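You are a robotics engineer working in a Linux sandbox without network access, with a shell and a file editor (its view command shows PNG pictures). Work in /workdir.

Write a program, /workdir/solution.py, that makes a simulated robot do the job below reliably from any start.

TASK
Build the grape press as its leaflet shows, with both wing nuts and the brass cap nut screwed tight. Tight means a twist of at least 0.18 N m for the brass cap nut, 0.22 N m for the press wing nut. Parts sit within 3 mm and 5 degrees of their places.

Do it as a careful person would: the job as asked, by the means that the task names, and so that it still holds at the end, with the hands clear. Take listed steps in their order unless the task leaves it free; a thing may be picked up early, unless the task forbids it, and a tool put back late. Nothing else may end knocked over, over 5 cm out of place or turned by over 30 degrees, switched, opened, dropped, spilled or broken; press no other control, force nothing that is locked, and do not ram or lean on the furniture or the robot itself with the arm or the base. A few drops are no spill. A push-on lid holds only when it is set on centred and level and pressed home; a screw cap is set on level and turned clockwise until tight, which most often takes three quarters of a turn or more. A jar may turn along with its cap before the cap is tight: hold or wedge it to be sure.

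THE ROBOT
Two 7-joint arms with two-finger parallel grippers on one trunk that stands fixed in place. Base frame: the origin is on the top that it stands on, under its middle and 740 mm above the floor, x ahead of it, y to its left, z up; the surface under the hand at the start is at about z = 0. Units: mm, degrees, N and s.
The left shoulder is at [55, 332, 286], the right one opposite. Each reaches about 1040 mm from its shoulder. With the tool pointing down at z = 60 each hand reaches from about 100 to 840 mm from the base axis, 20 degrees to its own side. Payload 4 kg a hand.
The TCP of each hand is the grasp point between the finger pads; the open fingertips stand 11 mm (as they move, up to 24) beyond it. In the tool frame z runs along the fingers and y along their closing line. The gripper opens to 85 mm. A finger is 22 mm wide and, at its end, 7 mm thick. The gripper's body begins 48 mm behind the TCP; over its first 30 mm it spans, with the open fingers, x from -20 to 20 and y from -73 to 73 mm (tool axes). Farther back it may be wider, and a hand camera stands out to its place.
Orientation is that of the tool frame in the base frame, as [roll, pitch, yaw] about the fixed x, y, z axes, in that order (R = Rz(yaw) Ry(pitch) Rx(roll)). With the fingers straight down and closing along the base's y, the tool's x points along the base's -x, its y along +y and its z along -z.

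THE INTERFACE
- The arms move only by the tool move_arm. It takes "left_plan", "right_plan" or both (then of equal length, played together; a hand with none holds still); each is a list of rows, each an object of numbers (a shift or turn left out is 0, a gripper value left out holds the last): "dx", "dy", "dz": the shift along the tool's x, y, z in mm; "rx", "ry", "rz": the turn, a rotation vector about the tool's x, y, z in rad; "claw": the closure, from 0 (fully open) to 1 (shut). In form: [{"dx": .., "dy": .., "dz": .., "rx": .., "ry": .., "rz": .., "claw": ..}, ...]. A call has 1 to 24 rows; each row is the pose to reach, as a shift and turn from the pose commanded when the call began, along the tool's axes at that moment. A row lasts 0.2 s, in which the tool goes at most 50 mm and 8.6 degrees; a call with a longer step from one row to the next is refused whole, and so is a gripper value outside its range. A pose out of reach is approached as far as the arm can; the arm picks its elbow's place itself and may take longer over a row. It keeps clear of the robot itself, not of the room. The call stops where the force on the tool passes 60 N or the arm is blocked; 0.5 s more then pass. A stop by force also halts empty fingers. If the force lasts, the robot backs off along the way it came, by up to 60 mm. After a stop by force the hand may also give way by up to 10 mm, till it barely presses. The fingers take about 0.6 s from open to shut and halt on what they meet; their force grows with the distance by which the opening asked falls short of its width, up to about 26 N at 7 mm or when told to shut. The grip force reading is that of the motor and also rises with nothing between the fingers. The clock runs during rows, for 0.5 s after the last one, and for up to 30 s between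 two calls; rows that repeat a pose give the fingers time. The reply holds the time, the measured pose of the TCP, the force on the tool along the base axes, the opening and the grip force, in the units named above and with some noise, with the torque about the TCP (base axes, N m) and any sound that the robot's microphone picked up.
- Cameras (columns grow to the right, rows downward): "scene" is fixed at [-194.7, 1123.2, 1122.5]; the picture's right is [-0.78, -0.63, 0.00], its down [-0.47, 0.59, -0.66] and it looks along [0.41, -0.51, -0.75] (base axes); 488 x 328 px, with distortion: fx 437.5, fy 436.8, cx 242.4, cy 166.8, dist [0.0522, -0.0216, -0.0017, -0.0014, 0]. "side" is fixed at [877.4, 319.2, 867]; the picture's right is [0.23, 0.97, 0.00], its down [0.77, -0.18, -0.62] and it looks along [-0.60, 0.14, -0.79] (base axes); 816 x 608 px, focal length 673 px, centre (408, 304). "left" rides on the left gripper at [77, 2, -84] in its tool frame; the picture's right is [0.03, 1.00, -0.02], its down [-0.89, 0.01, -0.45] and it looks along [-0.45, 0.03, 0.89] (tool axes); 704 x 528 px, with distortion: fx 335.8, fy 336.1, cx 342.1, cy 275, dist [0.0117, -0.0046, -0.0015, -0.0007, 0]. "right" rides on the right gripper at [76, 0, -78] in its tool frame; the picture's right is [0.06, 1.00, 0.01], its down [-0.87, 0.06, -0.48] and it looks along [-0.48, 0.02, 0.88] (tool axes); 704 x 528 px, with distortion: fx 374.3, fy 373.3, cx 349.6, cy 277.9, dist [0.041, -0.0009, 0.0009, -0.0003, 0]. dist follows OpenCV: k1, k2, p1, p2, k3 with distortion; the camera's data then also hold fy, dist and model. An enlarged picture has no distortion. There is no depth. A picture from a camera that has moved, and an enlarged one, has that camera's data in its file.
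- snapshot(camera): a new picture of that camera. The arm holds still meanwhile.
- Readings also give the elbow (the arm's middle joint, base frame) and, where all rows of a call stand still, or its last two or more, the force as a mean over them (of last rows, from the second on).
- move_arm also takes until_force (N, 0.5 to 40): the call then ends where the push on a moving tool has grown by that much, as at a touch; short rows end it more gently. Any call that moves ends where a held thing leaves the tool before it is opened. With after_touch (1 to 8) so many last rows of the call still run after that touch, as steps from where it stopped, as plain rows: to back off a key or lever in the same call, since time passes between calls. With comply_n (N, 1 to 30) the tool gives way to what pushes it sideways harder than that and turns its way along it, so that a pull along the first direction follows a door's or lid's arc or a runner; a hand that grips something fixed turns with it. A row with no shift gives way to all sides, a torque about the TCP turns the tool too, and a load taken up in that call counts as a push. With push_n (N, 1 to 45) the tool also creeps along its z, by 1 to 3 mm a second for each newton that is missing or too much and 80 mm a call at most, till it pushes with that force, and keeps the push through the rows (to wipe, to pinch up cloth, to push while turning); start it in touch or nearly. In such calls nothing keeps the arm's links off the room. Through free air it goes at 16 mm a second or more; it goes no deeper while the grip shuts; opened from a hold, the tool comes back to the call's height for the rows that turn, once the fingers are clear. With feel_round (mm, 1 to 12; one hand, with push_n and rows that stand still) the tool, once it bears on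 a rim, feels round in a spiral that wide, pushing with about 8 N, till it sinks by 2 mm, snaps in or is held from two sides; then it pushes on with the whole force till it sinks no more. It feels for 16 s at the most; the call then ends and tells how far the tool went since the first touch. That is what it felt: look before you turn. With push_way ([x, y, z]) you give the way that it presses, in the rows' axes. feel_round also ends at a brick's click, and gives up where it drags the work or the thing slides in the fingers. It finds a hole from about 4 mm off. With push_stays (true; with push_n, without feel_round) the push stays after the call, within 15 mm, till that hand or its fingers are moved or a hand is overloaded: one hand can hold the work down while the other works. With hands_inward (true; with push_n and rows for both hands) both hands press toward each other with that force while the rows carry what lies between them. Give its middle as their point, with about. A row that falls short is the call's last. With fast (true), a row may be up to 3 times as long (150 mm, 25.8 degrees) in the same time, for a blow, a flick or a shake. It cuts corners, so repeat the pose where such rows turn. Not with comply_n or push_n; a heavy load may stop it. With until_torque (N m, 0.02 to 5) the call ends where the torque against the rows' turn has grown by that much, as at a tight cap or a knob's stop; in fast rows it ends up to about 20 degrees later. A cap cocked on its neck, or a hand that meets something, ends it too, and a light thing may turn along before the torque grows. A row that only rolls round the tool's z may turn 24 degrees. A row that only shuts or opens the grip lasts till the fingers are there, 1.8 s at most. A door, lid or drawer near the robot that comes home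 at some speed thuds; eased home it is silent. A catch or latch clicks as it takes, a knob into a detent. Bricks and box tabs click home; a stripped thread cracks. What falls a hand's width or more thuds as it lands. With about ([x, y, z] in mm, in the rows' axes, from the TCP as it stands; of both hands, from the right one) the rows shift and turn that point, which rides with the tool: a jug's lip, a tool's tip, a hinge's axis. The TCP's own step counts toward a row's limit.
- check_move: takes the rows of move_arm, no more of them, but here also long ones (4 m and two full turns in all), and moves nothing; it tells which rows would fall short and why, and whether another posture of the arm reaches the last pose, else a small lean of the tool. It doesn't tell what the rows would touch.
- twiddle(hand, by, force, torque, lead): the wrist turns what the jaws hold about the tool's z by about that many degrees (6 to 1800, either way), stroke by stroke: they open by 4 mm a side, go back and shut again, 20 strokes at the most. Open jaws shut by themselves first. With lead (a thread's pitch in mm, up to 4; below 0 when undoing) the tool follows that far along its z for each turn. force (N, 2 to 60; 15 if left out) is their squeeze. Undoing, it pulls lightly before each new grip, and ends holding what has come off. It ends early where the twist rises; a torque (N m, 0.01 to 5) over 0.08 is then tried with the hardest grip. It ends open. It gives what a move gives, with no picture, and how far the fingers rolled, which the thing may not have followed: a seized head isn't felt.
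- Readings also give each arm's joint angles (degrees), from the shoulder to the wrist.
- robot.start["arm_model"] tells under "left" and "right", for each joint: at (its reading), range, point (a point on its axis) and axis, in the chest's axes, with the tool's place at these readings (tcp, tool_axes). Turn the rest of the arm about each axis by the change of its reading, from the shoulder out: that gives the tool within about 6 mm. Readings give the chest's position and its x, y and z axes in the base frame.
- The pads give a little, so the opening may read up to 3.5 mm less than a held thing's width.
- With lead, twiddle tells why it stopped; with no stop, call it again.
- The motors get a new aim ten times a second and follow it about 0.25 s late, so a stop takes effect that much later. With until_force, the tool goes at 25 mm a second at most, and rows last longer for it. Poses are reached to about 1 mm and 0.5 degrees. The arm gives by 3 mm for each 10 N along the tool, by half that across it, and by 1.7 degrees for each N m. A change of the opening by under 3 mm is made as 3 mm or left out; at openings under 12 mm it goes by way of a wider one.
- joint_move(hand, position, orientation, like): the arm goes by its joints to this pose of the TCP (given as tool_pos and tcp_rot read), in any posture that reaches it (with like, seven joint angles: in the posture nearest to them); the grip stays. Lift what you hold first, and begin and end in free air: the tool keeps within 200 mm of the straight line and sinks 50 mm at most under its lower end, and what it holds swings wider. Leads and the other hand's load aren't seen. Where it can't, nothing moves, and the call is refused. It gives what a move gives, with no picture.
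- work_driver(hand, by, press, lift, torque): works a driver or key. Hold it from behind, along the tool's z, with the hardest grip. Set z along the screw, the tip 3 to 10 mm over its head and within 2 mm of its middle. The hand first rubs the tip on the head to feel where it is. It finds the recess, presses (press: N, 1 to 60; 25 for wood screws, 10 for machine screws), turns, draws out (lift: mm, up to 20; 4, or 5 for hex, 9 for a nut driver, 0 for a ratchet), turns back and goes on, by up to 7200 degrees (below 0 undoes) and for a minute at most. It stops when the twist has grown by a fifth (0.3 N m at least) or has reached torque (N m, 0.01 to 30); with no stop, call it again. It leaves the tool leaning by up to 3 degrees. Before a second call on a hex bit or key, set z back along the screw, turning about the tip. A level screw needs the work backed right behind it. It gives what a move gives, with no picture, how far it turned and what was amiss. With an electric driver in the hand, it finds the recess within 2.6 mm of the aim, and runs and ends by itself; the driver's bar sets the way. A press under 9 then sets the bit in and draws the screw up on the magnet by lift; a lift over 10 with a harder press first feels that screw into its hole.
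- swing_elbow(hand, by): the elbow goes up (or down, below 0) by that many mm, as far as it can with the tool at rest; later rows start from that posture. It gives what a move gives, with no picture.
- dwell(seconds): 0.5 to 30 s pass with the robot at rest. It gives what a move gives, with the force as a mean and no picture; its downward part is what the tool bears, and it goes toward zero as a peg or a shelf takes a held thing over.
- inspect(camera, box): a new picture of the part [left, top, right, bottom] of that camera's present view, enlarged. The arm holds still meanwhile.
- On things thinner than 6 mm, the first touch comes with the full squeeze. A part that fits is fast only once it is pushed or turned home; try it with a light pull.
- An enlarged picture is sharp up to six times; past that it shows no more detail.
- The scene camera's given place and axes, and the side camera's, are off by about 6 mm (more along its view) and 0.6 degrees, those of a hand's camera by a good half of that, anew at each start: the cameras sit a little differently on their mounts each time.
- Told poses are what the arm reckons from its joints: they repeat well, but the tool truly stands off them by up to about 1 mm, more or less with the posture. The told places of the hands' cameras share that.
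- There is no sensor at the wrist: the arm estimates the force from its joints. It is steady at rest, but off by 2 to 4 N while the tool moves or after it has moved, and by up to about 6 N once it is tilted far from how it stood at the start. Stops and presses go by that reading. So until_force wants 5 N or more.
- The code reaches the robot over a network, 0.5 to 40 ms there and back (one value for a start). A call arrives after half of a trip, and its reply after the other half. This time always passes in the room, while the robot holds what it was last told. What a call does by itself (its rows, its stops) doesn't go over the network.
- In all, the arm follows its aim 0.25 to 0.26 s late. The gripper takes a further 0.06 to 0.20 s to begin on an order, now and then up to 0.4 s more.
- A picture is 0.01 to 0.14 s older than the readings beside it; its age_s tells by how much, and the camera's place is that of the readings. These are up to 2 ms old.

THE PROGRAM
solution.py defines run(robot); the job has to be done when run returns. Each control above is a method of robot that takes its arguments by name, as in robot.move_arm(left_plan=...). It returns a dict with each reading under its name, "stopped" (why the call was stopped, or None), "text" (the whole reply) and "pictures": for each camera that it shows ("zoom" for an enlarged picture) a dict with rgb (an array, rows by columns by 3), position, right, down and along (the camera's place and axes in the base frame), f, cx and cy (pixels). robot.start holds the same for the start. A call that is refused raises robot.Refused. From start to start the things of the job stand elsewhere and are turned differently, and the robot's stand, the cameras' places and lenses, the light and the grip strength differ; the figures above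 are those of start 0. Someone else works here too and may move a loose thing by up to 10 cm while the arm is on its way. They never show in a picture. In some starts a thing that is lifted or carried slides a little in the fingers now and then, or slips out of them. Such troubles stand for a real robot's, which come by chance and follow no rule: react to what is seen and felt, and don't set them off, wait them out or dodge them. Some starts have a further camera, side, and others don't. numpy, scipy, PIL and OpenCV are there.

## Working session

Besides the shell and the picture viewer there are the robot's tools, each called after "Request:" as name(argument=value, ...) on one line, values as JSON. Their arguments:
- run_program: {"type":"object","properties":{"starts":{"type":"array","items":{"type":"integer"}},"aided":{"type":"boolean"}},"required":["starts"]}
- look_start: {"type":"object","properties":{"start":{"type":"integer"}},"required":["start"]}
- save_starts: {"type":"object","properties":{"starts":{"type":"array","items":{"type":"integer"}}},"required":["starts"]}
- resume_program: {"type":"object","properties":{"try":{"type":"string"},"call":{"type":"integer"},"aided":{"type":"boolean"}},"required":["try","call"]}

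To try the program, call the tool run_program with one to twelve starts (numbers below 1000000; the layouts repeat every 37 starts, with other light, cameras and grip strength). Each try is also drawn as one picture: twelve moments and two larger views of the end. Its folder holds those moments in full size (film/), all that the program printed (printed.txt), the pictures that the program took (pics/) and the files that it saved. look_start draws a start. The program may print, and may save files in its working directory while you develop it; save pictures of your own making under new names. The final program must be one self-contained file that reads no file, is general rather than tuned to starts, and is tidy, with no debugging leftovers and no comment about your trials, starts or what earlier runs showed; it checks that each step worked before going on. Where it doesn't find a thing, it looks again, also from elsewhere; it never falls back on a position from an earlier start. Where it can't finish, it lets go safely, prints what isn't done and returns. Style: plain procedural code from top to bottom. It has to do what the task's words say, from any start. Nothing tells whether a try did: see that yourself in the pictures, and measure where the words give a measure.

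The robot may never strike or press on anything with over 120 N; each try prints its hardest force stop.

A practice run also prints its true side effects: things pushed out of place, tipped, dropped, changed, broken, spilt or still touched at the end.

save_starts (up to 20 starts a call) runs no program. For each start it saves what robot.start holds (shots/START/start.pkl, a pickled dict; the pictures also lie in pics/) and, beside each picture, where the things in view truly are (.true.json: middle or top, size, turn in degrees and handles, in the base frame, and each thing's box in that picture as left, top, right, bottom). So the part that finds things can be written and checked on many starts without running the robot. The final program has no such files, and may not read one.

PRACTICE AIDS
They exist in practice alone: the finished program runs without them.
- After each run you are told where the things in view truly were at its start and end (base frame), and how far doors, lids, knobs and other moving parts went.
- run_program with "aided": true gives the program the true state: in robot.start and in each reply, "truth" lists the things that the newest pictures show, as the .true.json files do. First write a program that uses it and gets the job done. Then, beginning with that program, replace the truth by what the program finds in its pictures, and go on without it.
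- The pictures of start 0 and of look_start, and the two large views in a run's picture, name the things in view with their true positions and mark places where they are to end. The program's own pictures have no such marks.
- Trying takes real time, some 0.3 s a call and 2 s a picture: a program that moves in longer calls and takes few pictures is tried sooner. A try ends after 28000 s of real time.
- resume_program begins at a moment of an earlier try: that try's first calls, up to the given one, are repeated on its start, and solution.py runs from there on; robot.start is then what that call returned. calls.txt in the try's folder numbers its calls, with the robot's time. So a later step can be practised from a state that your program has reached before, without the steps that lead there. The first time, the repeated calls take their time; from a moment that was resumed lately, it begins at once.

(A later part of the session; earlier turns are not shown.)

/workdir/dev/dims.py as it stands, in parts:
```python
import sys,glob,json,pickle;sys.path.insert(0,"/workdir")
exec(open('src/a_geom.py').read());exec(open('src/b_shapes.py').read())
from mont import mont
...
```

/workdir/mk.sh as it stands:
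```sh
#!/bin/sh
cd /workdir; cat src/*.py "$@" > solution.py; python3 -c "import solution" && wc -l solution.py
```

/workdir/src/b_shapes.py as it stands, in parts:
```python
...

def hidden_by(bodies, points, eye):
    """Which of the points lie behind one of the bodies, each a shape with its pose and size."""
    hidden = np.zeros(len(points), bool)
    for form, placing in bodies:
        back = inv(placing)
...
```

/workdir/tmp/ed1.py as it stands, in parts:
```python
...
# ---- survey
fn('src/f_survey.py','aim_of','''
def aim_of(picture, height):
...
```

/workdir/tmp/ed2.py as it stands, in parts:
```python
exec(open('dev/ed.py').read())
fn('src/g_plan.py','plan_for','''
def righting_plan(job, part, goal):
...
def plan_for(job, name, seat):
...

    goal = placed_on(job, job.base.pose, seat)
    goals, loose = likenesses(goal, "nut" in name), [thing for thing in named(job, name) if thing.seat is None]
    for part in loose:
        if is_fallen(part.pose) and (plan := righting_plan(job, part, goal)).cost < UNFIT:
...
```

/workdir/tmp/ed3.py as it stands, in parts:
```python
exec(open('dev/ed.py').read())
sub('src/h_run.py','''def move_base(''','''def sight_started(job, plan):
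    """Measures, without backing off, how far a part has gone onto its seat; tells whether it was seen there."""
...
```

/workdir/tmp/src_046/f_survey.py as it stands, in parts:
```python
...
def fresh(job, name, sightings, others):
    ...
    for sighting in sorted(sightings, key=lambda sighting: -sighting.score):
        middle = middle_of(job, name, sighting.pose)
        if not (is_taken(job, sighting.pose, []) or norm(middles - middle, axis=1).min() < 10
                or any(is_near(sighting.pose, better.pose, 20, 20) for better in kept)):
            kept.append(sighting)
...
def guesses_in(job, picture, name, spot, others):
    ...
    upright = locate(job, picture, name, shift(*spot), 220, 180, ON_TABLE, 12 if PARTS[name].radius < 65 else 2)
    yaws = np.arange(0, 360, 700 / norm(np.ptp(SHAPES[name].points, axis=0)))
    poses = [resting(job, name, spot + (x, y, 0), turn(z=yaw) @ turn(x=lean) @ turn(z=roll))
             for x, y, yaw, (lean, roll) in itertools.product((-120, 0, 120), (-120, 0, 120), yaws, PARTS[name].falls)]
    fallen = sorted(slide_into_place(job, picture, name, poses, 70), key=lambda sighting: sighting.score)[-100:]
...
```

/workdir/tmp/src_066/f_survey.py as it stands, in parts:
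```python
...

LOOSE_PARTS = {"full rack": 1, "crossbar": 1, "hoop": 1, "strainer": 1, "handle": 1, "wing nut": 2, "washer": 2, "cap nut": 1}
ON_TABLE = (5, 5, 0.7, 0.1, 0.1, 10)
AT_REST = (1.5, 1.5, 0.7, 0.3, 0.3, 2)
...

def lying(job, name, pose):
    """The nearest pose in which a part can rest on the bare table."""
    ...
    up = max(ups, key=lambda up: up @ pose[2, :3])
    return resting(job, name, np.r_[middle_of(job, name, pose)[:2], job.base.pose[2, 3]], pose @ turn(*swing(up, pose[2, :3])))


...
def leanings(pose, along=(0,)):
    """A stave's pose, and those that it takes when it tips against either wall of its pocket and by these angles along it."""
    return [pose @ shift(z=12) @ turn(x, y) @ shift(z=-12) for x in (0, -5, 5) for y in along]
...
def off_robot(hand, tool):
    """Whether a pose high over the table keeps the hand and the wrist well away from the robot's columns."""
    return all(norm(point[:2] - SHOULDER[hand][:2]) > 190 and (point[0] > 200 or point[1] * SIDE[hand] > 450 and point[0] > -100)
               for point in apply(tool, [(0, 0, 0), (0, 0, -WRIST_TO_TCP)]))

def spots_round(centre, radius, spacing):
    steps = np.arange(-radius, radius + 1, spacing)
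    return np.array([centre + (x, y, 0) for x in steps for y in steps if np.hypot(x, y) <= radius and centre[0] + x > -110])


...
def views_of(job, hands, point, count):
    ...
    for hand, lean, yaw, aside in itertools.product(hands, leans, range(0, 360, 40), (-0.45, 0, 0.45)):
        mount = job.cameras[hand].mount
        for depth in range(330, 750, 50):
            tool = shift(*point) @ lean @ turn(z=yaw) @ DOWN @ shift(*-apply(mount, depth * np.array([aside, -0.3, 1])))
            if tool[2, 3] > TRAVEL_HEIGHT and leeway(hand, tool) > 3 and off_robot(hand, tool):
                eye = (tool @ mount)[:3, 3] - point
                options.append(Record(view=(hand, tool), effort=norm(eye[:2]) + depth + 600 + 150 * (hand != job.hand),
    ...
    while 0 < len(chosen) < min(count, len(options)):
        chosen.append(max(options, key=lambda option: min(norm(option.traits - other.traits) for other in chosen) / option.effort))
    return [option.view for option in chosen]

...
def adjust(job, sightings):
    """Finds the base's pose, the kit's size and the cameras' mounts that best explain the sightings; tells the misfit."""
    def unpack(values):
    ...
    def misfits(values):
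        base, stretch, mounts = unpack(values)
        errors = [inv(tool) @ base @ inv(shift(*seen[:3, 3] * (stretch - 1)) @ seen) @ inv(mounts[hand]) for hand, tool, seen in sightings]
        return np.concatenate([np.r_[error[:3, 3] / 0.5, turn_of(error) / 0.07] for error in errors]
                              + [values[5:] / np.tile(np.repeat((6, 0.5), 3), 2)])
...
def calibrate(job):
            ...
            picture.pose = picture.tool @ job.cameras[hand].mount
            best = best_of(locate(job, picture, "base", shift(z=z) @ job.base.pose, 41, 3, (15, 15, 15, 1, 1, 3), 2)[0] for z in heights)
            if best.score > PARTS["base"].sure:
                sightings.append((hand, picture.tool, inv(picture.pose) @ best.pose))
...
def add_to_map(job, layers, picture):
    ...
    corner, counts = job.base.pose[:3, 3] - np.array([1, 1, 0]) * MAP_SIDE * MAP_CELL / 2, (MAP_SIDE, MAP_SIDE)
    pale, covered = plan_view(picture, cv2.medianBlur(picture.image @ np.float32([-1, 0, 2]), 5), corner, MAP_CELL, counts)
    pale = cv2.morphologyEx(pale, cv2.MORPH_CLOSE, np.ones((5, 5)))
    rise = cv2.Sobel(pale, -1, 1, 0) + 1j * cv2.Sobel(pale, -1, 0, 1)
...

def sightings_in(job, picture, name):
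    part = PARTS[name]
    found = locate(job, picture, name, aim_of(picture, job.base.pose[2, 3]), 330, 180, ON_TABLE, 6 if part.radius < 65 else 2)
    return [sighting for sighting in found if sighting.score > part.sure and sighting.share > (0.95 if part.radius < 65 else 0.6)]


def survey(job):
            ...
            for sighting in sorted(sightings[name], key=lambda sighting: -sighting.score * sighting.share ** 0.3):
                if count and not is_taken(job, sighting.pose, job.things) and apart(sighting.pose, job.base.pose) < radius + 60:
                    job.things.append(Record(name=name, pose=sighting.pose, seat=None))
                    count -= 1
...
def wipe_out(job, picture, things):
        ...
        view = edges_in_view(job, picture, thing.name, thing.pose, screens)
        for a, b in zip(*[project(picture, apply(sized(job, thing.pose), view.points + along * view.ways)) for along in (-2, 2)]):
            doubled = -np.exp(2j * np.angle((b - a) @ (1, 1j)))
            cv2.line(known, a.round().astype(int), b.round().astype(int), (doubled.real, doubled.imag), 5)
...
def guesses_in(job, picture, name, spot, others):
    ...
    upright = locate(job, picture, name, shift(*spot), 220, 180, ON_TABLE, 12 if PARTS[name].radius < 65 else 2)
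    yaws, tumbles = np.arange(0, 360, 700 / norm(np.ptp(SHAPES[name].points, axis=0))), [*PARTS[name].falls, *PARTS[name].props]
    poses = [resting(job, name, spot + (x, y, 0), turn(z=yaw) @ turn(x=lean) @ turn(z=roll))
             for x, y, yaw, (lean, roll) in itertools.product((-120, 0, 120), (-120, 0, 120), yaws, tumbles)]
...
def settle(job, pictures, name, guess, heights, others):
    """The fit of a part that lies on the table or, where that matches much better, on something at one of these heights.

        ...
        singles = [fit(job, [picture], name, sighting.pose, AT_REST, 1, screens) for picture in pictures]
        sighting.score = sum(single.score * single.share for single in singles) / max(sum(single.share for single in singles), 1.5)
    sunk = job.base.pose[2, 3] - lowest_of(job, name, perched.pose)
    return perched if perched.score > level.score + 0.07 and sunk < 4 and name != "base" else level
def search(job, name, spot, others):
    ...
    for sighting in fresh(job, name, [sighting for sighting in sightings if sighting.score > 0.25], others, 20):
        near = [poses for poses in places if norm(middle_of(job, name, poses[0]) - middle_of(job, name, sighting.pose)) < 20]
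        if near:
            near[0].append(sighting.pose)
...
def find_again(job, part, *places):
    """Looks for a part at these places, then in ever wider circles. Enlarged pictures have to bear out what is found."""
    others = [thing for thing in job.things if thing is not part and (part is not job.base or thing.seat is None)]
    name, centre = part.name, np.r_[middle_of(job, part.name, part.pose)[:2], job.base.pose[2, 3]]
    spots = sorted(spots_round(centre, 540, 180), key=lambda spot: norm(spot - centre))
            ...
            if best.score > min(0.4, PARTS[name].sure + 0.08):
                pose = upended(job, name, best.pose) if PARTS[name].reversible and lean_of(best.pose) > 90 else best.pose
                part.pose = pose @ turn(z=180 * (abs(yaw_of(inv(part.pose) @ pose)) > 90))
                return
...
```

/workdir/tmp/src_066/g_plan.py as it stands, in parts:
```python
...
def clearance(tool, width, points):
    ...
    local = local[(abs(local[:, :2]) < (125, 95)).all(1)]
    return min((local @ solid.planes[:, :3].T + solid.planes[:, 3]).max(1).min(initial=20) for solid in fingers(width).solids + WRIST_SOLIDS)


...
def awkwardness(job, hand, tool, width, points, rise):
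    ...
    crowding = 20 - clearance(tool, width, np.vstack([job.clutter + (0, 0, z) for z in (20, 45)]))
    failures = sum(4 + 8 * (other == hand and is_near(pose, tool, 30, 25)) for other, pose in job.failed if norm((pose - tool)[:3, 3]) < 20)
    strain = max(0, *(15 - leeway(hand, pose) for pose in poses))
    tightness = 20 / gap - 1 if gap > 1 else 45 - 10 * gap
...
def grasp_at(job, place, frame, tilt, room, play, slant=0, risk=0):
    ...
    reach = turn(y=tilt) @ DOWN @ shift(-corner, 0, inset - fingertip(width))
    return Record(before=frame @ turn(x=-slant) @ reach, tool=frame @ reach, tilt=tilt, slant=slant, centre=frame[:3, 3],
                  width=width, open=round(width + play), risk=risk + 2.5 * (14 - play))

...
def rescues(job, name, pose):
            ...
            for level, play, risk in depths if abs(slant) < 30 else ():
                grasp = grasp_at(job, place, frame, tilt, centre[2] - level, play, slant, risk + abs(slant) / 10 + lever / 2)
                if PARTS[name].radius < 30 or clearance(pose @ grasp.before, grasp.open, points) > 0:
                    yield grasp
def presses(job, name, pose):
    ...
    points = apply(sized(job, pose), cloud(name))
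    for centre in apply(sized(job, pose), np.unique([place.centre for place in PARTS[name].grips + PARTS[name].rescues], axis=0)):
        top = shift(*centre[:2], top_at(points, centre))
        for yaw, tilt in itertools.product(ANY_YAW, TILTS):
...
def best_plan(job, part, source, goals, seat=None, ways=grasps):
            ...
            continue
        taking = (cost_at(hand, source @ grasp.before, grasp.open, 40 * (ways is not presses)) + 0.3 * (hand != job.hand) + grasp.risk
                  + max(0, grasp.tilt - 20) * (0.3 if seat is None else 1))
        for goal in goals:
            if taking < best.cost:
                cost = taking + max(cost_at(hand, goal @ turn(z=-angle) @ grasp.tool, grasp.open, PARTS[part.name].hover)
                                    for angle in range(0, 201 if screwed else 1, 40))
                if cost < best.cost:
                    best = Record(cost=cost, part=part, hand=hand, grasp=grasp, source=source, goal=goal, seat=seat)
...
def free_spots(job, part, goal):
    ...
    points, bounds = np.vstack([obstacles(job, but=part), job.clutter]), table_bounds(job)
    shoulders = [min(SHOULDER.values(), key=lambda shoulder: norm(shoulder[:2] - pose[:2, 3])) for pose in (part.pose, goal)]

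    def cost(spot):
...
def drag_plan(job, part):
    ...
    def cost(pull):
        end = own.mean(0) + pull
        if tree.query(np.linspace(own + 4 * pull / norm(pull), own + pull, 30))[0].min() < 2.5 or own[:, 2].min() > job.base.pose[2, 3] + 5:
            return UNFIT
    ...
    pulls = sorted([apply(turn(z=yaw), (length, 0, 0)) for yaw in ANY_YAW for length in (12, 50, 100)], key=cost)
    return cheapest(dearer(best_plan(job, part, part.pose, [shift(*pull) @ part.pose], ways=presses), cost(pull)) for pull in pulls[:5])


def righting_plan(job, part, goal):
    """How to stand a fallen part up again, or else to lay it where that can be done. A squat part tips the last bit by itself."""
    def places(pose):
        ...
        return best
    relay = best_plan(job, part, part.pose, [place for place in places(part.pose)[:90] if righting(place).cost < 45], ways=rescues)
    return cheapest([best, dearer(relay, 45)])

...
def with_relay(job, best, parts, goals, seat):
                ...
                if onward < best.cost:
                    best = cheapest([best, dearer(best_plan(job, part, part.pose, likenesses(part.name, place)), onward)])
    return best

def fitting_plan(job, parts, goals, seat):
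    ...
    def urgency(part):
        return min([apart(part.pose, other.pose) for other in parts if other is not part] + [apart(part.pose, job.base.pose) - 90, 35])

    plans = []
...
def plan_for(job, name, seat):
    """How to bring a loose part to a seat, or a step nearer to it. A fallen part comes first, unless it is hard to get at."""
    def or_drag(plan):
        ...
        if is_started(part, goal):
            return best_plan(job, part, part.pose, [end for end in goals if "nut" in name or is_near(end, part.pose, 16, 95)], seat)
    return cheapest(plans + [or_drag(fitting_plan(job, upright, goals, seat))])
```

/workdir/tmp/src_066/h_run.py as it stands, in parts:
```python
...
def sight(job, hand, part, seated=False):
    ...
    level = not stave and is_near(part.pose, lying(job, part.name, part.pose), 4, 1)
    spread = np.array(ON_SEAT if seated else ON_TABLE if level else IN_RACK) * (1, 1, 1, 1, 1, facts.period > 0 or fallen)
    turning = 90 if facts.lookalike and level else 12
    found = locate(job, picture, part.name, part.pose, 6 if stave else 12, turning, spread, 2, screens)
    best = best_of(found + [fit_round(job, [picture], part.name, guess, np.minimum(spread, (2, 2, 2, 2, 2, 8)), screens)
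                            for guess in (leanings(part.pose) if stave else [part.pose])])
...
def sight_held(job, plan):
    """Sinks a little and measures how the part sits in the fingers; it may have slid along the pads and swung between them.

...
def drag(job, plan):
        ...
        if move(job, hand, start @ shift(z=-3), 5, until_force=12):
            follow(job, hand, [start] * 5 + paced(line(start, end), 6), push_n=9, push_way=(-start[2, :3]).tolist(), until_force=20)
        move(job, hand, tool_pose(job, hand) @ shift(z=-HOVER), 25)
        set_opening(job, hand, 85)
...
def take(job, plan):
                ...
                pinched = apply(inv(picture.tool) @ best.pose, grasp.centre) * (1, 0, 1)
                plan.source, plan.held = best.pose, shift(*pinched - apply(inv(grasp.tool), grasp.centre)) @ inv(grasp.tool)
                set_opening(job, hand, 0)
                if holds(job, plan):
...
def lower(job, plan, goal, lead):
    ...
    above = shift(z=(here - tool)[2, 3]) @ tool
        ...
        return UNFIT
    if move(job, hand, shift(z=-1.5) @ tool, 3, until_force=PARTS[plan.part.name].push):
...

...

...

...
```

```bash
cd /workdir && cat > tmp/e.py <<'EOF'
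exec(open('dev/ed.py').read())
F,G,H='src/f_survey.py','src/g_plan.py','src/h_run.py'
sub(F,'"handle": 1, "wing nut": 2,','"handle": 1,\n               "wing nut": 2,')
sub(F,'''    return resting(job, name, np.r_[middle_of(job, name, pose)[:2], job.base.pose[2, 3]], pose @ turn(*swing(up, pose[2, :3])))
''','''    return resting(job, name, spot_under(job, name, pose), pose @ turn(*swing(up, pose[2, :3])))
''')
sub(F,'def lying(','''def spot_under(job, name, pose):
    return np.r_[middle_of(job, name, pose)[:2], job.base.pose[2, 3]]


def lying(''')
sub(F,'np.r_[middle_of(job, part.name, part.pose)[:2], job.base.pose[2, 3]]','spot_under(job, part.name, part.pose)')
sub(F,"A stave's pose, and those that it takes when it tips against either wall of its pocket and by these angles along it.","A stave's pose, and those when it tips against either wall of its pocket and by these angles along it.")
sub(F,'''    return all(norm(point[:2] - SHOULDER[hand][:2]) > 190 and (point[0] > 200 or point[1] * SIDE[hand] > 450 and point[0] > -100)
               for point in apply''','''    return all(norm((x, y) - SHOULDER[hand][:2]) > 190 and (x > 200 or y * SIDE[hand] > 450 and x > -100)
               for x, y, _ in apply''')
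sub(F,'''    return np.array([centre + (x, y, 0) for x in steps for y in steps if np.hypot(x, y) <= radius and centre[0] + x > -110])
''','''    spots = np.array([centre + (x, y, 0) for x in steps for y in steps if np.hypot(x, y) <= radius])
    return spots[spots[:, 0] > -110]
''')
sub(F,'''        chosen.append(max(options, key=lambda option: min(norm(option.traits - other.traits) for other in chosen) / option.effort))
''','''        gains = [min(norm(option.traits - other.traits) for other in chosen) / option.effort for option in options]
        chosen.append(options[np.argmax(gains)])
''')
sub(F,"Finds the base's pose, the kit's size and the cameras' mounts that best explain the sightings; tells the misfit.","Fits the base's pose, the kit's size and the cameras' mounts to the sightings, and tells the misfit.")
sub(F,'@ inv(mounts[hand]) for hand, tool, seen in sightings]','@ inv(mounts[hand])\n                  for hand, tool, seen in sightings]')
sub(F,'(15, 15, 15, 1, 1, 3), 2)[0] for z in heights)','(15, 15, 15, 1, 1, 3), 2)[0]\n                           for z in heights)')
sub(F,'''    pale, covered = plan_view(picture, cv2.medianBlur(picture.image @ np.float32([-1, 0, 2]), 5), corner, MAP_CELL, counts)
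''','''    pale = cv2.medianBlur(picture.image @ np.float32([-1, 0, 2]), 5)
    pale, covered = plan_view(picture, pale, corner, MAP_CELL, counts)
''')
fn(F,'sightings_in','''
def sightings_in(job, picture, name):
    count, share = (6, 0.95) if PARTS[name].radius < 65 else (2, 0.6)
    found = locate(job, picture, name, aim_of(picture, job.base.pose[2, 3]), 330, 180, ON_TABLE, count)
    return [sighting for sighting in found if sighting.score > PARTS[name].sure and sighting.share > share]
''')
sub(F,'''                if count and not is_taken(job, sighting.pose, job.things) and apart(sighting.pose, job.base.pose) < radius + 60:
''','''                in_range = apart(sighting.pose, job.base.pose) < radius + 60
                if count and in_range and not is_taken(job, sighting.pose, job.things):
''')
sub(F,'''        for a, b in zip(*[project(picture, apply(sized(job, thing.pose), view.points + along * view.ways)) for along in (-2, 2)]):
''','''        ends = [apply(sized(job, thing.pose), view.points + along * view.ways) for along in (-2, 2)]
        for a, b in zip(*project(picture, ends)):
''')
sub(F,'''    yaws, tumbles = np.arange(0, 360, 700 / norm(np.ptp(SHAPES[name].points, axis=0))), [*PARTS[name].falls, *PARTS[name].props]
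''','''    yaws = np.arange(0, 360, 700 / norm(np.ptp(SHAPES[name].points, axis=0)))
    tumbles = PARTS[name].falls + PARTS[name].props
''')
sub(F,"The fit of a part that lies on the table or, where that matches much better, on something at one of these heights.","The fit of a part on the table or, where that matches much better, on something at one of these heights.")
sub(F,'''        sighting.score = sum(single.score * single.share for single in singles) / max(sum(single.share for single in singles), 1.5)
''','''        scores, shares = np.transpose([(single.score, single.share) for single in singles])
        sighting.score = scores @ shares / max(shares.sum(), 1.5)
''')
sub(F,'''        near = [poses for poses in places if norm(middle_of(job, name, poses[0]) - middle_of(job, name, sighting.pose)) < 20]
''','''        middle = middle_of(job, name, sighting.pose)
        near = [poses for poses in places if norm(middle_of(job, name, poses[0]) - middle) < 20]
''')
sub(F,"Enlarged pictures have to bear out what is found.","Enlarged pictures have to bear out a find.")
sub(F,'''                pose = upended(job, name, best.pose) if PARTS[name].reversible and lean_of(best.pose) > 90 else best.pose
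''','''                reverse = PARTS[name].reversible and lean_of(best.pose) > 90
                pose = upended(job, name, best.pose) if reverse else best.pose
''')
sub(G,'.min(initial=20) for solid in','.min(initial=20)\n               for solid in')
sub(G,'is_near(pose, tool, 30, 25)) for other,','is_near(pose, tool, 30, 25))\n                   for other,')
sub(G,''' slant=slant, centre=frame[:3, 3],
                  width''',''' slant=slant,
                  centre=frame[:3, 3], width''')
sub(G,'''                grasp = grasp_at(job, place, frame, tilt, centre[2] - level, play, slant, risk + abs(slant) / 10 + lever / 2)
''','''                risk += abs(slant) / 10 + lever / 2
                grasp = grasp_at(job, place, frame, tilt, centre[2] - level, play, slant, risk)
''')
sub(G,'''    for centre in apply(sized(job, pose), np.unique([place.centre for place in PARTS[name].grips + PARTS[name].rescues], axis=0)):
''','''    centres = np.unique([place.centre for place in PARTS[name].grips + PARTS[name].rescues], axis=0)
    for centre in apply(sized(job, pose), centres):
''')
sub(G,'''40 * (ways is not presses)) + 0.3 * (hand != job.hand) + grasp.risk
                  + max''','''40 * (ways is not presses)) + grasp.risk
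                  + 0.3 * (hand != job.hand) + max''')
sub(G,'''                cost = taking + max(cost_at(hand, goal @ turn(z=-angle) @ grasp.tool, grasp.open, PARTS[part.name].hover)
                                    for angle in range(0, 201 if screwed else 1, 40))
''','''                tools = [goal @ turn(z=-angle) @ grasp.tool for angle in range(0, 201 if screwed else 1, 40)]
                cost = taking + max(cost_at(hand, tool, grasp.open, PARTS[part.name].hover) for tool in tools)
''')
sub(G,'pose[:2, 3])) for pose in (part.pose, goal)]','pose[:2, 3]))\n                 for pose in (part.pose, goal)]')
sub(G,'''        end = own.mean(0) + pull
        if tree.query(np.linspace(own + 4 * pull / norm(pull), own + pull, 30))[0].min() < 2.5 or own''','''        way, end = np.linspace(own + 4 * pull / norm(pull), own + pull, 30), own.mean(0) + pull
        if tree.query(way)[0].min() < 2.5 or own''')
sub(G,'cost(pull)) for pull in pulls[:5])','cost(pull))\n                    for pull in pulls[:5])')
sub(G,"How to stand a fallen part up again, or else to lay it where that can be done. A squat part tips the last bit by itself.","How to stand a fallen part up, or to lay it where that can be done. A squat part tips the last bit by itself.")
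sub(G,'''    relay = best_plan(job, part, part.pose, [place for place in places(part.pose)[:90] if righting(place).cost < 45], ways=rescues)
    return cheapest([best, dearer(relay, 45)])''','''    relays = [place for place in places(part.pose)[:90] if righting(place).cost < 45]
    return cheapest([best, dearer(best_plan(job, part, part.pose, relays, ways=rescues), 45)])''')
sub(G,'''                    best = cheapest([best, dearer(best_plan(job, part, part.pose, likenesses(part.name, place)), onward)])
''','''                    relay = best_plan(job, part, part.pose, likenesses(part.name, place))
                    best = cheapest([best, dearer(relay, onward)])
''')
sub(G,'''        return min([apart(part.pose, other.pose) for other in parts if other is not part] + [apart(part.pose, job.base.pose) - 90, 35])
''','''        gaps = [apart(part.pose, other.pose) for other in parts if other is not part]
        return min(*gaps, apart(part.pose, job.base.pose) - 90, 35)
''')
sub(G,"A fallen part comes first, unless it is hard to get at.","A fallen part comes first, if it is easy to get at.") if 0 else None
sub(G,"How to bring a loose part to a seat, or a step nearer to it. A fallen part comes first, unless it is hard to get at.","How to bring a loose part to a seat, or a step nearer. A fallen part comes first, unless it is hard to reach.")
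sub(G,'''            return best_plan(job, part, part.pose, [end for end in goals if "nut" in name or is_near(end, part.pose, 16, 95)], seat)
''','''            ends = [end for end in goals if "nut" in name or is_near(end, part.pose, 16, 95)]
            return best_plan(job, part, part.pose, ends, seat)
''')
sub(H,'''    spread = np.array(ON_SEAT if seated else ON_TABLE if level else IN_RACK) * (1, 1, 1, 1, 1, facts.period > 0 or fallen)
''','''    spread = np.array(ON_SEAT if seated else ON_TABLE if level else IN_RACK)
    if not (facts.period or fallen):
        spread[5] = 0
''')
sub(H,"Sinks a little and measures how the part sits in the fingers; it may have slid along the pads and swung between them.","Sinks a little and measures how the part sits in the fingers, where it may have slid and swung.")
sub(H,'''            follow(job, hand, [start] * 5 + paced(line(start, end), 6), push_n=9, push_way=(-start[2, :3]).tolist(), until_force=20)
''','''            way = [start] * 5 + paced(line(start, end), 6)
            follow(job, hand, way, push_n=9, push_way=(-start[2, :3]).tolist(), until_force=20)
''')
sub(H,'''                plan.source, plan.held = best.pose, shift(*pinched - apply(inv(grasp.tool), grasp.centre)) @ inv(grasp.tool)
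''','''                plan.source = best.pose
                plan.held = shift(*pinched - apply(inv(grasp.tool), grasp.centre)) @ inv(grasp.tool)
''')
sub(H,'''    if not follow(job, hand, paced(line(here, above), 15) + paced(line(above, shift(z=lead + 5) @ tool), 15), until_force=15):
''','''    way = paced(line(here, above), 15) + paced(line(above, shift(z=lead + 5) @ tool), 15)
    if not follow(job, hand, way, until_force=15):
''')
fn(H,'circling','''
def circling(radii, period):
    """Level shifts that go round a point at these radii, once in so many rows."""
    return [shift(*apply(turn(z=360 * row / period), (radius, 0, 0))) for row, radius in enumerate(radii, 1)]
''')
fn(H,'stir','''
def stir(job, hand):
    """Circles under a light push, so that a nut that has come down on the end of its screw drops on."""
    radii = np.interp(range(1, 25), (0, 4, 18, 23), (0, 1.5, 1.5, 0))
    follow(job, hand, [aside @ tool_pose(job, hand) for aside in circling(radii, 10)], push_n=4)
''')
sub(H,'circling(rows, np','circling(np')
sub(H,"Lifts the held part and tells whether it got onto the press; else it is set down on its way there, or put back.","Lifts the held part and tells whether it got onto the press; else it is set down on its way, or put back.")
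sub(H,"Opens the fingers and backs off; tells whether the part was left upright at its goal or its source, and notes its pose.","Opens the fingers, backs off and notes the part's pose; tells whether it stands at its goal or its source.")
sub(H,"Presses the hoop onto the staves and centres it. Held by one lug, it has to be leaned to its far side and stirred.","Presses the hoop onto the staves. Held by one lug, it has to be leaned to its far side and stirred.")
sub(H,'1.5) for lag in range(-24, 57, 8))','1.5)\n                       for lag in range(-24, 57, 8))')
sub(H,'''        return abs(min(apart(placed_on(job, job.base.pose, seat), shift(*shoulder)) for shoulder in SHOULDER.values()) - 480)
''','''        goal = placed_on(job, job.base.pose, seat)
        return abs(min(apart(goal, shift(*shoulder)) for shoulder in SHOULDER.values()) - 480)
''')
import glob,re
for f in sorted(glob.glob('src/*.py')):
    s=open(f).read().strip('\n')+'\n'
    open(f,'w').write(s if 'a_geom' in f else '\n\n'+s)
EOF
python3 tmp/e.py; awk 'length>120 {print FILENAME":"FNR": "$0}' src/*.py; ./mk.sh; grep -Pzo '\n\n\n\n' solution.py | wc -c; grep -n ' $' solution.py | head -3
cat > tmp/lint.py <<'EOF'
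import ast,re,builtins,symtable
src=open('/workdir/solution.py').read();T=ast.parse(src)
names=[n.name for n in T.body if isinstance(n,(ast.FunctionDef,ast.ClassDef))]+[t.id for n in T.body if isinstance(n,ast.Assign) for x in n.targets for t in ast.walk(x) if isinstance(t,ast.Name)]+[(a.asname or a.name) for n in T.body if isinstance(n,(ast.Import,ast.ImportFrom)) for a in n.names]
loads=[n.id for n in ast.walk(T) if isinstance(n,ast.Name) and isinstance(n.ctx,ast.Load)]
print('unused globals',[n for n in names if n not in loads])
for f in T.body:
    if isinstance(f,ast.FunctionDef):
        st={n.id for n in ast.walk(f) if isinstance(n,ast.Name) and isinstance(n.ctx,ast.Store)}|{a.arg for n in ast.walk(f) if isinstance(n,ast.arguments) for a in n.args+n.kwonlyargs+[x for x in(n.vararg,n.kwarg) if x]}|{n.name for n in ast.walk(f) if isinstance(n,ast.FunctionDef) and n is not f}|{n.name for n in ast.walk(f) if isinstance(n,ast.ExceptHandler)}
        ld={n.id for n in ast.walk(f) if isinstance(n,ast.Name) and isinstance(n.ctx,ast.Load)}
        u=st-ld-{'_'};und=ld-st-set(names)-set(dir(builtins));sh=st&set(names)
        if u or und or sh: print(f.name,'unused',u,'undefined',und,'shadows',sh)
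EOF
python3 tmp/lint.py
```

```text
1805 solution.py
0
unused globals ['run']
hidden_by unused set() undefined set() shadows {'bodies'}
paced unused set() undefined set() shadows {'steps'}
rows_from unused set() undefined set() shadows {'steps'}
edges_across unused set() undefined set() shadows {'steps'}
fit_round unused set() undefined set() shadows {'steps'}
locate unused set() undefined set() shadows {'steps'}
spots_round unused set() undefined set() shadows {'steps'}
views_of unused set() undefined set() shadows {'mount'}
add_to_map unused {'layers'} undefined set() shadows set()
grasps unused {'pose'} undefined set() shadows set()
sight_held unused set() undefined set() shadows {'steps'}
```

```bash
cd /workdir && sed -i 's/\bsteps(job)/build_order(job)/' src/h_run.py dev/*.py && cat > tmp/e.py <<'EOF'
exec(open('dev/ed.py').read())
sub('src/b_shapes.py','def hidden_by(bodies, points, eye):','def hidden_by(screens, points, eye):')
sub('src/b_shapes.py','one of the bodies, each','one of the screens, each')
sub('src/b_shapes.py','for form, placing in bodies:','for form, placing in screens:')
sub('src/f_survey.py','''        mount = job.cameras[hand].mount
        for depth''','''        lens = job.cameras[hand].mount
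        for depth''')
sub('src/f_survey.py','apply(mount, depth','apply(lens, depth')
sub('src/f_survey.py','(tool @ mount)[:3, 3]','(tool @ lens)[:3, 3]')
EOF
python3 tmp/e.py; ./mk.sh dev/x_log.py && dev/smoke.sh 064_start142 | tail; cat dev/t19.py | head -20
```

```text
1896 solution.py
== 064_start142
[t361 w7 p99] TAKE wing nut (3.9 -213.9 -4.8 y-90.8 l0.0) right cost 30.0 w 45 tilt 40 (-2.5 -213.8 21.5 y179.2 l40.0) -> (439.6 -183.3 21.5 y-90.0 l40.0)
[t452 w10 p116] TAKE cap nut (60.7 -216.0 -4.8 y-0.0 l0.0) left cost 11.0 w 24 tilt 10 (60.2 -215.4 22.0 y130.0 l10.0) -> (464.2 -27.5 22.0 y-120.0 l10.0)
"""offline search: RUN name firstpic x y"""
exec(open('/workdir/dev/lib.py').read())
job,L,pic=opened(sys.argv[1]);name=sys.argv[2];n=int(sys.argv[3]);spot=np.array([float(sys.argv[4]),float(sys.argv[5]),job.base.pose[2,3]])
part=[t for t in named(job,name) if t.seat is None][0];others=[t for t in job.things if t is not part]
def pictures_of(job,point,radius,count,known):
    P=[pic(n+i) for i in range(4)]
    for p in P: wipe_out(job,p,known)
    return P
t=time.time();S=search(job,name,spot,others);P=pictures_of(job,0,0,0,others)
for poses in S: print([(ps(T),round(settle(job,P,name,T,(0,),others).score,2)) for T in poses[:3]])
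print('%.0fs'%(time.time()-t))
if S:
    part.pose=S[0][0];cv2.imwrite('/workdir/tmp/m_%s.png'%sys.argv[1],np.hstack([crop(p,middle_of(job,name,part.pose),150,330,draw(job,p,name,part.pose)) for p in P[:2]]))
    t=time.time();p=plan_for(job,*[s for s in build_order(job) if s[0]==name][0]);print('%.0fs cost %.0f'%(time.time()-t,p.cost),*((p.hand,p.grasp.tilt,p.grasp.open,ps(p.goal),ps(p.goal@p.grasp.tool)) if p.cost<UNFIT else ()))
```

```bash
cd /workdir && cat > tmp/t.py <<'EOF'
exec(open('dev/lib.py').read())
job,L,pic=opened('064_start143');job.things=pickle.loads(L['snaps'][17][1])['things'];job.base=job.things[0]
part=named(job,'handle')[0];it=iter(range(182,200))
def visit(*a): return True
def look(*a): return pic(next(it))
find_again(job,part,part.pose);print(ps(part.pose),next(it))
EOF
time python3 tmp/t.py; ./mk.sh
```

```text
(409.1 -202.0 -7.4 y-30.9 l0.0) 192
1805 solution.py
real	1m14.695s
user	1m18.785s
sys	0m0.140s
```

```bash
cd /workdir && ./mk.sh && grep -c "dev logging" solution.py; cp solution.py tmp/final_a.py
```

```text
1805 solution.py
0
```

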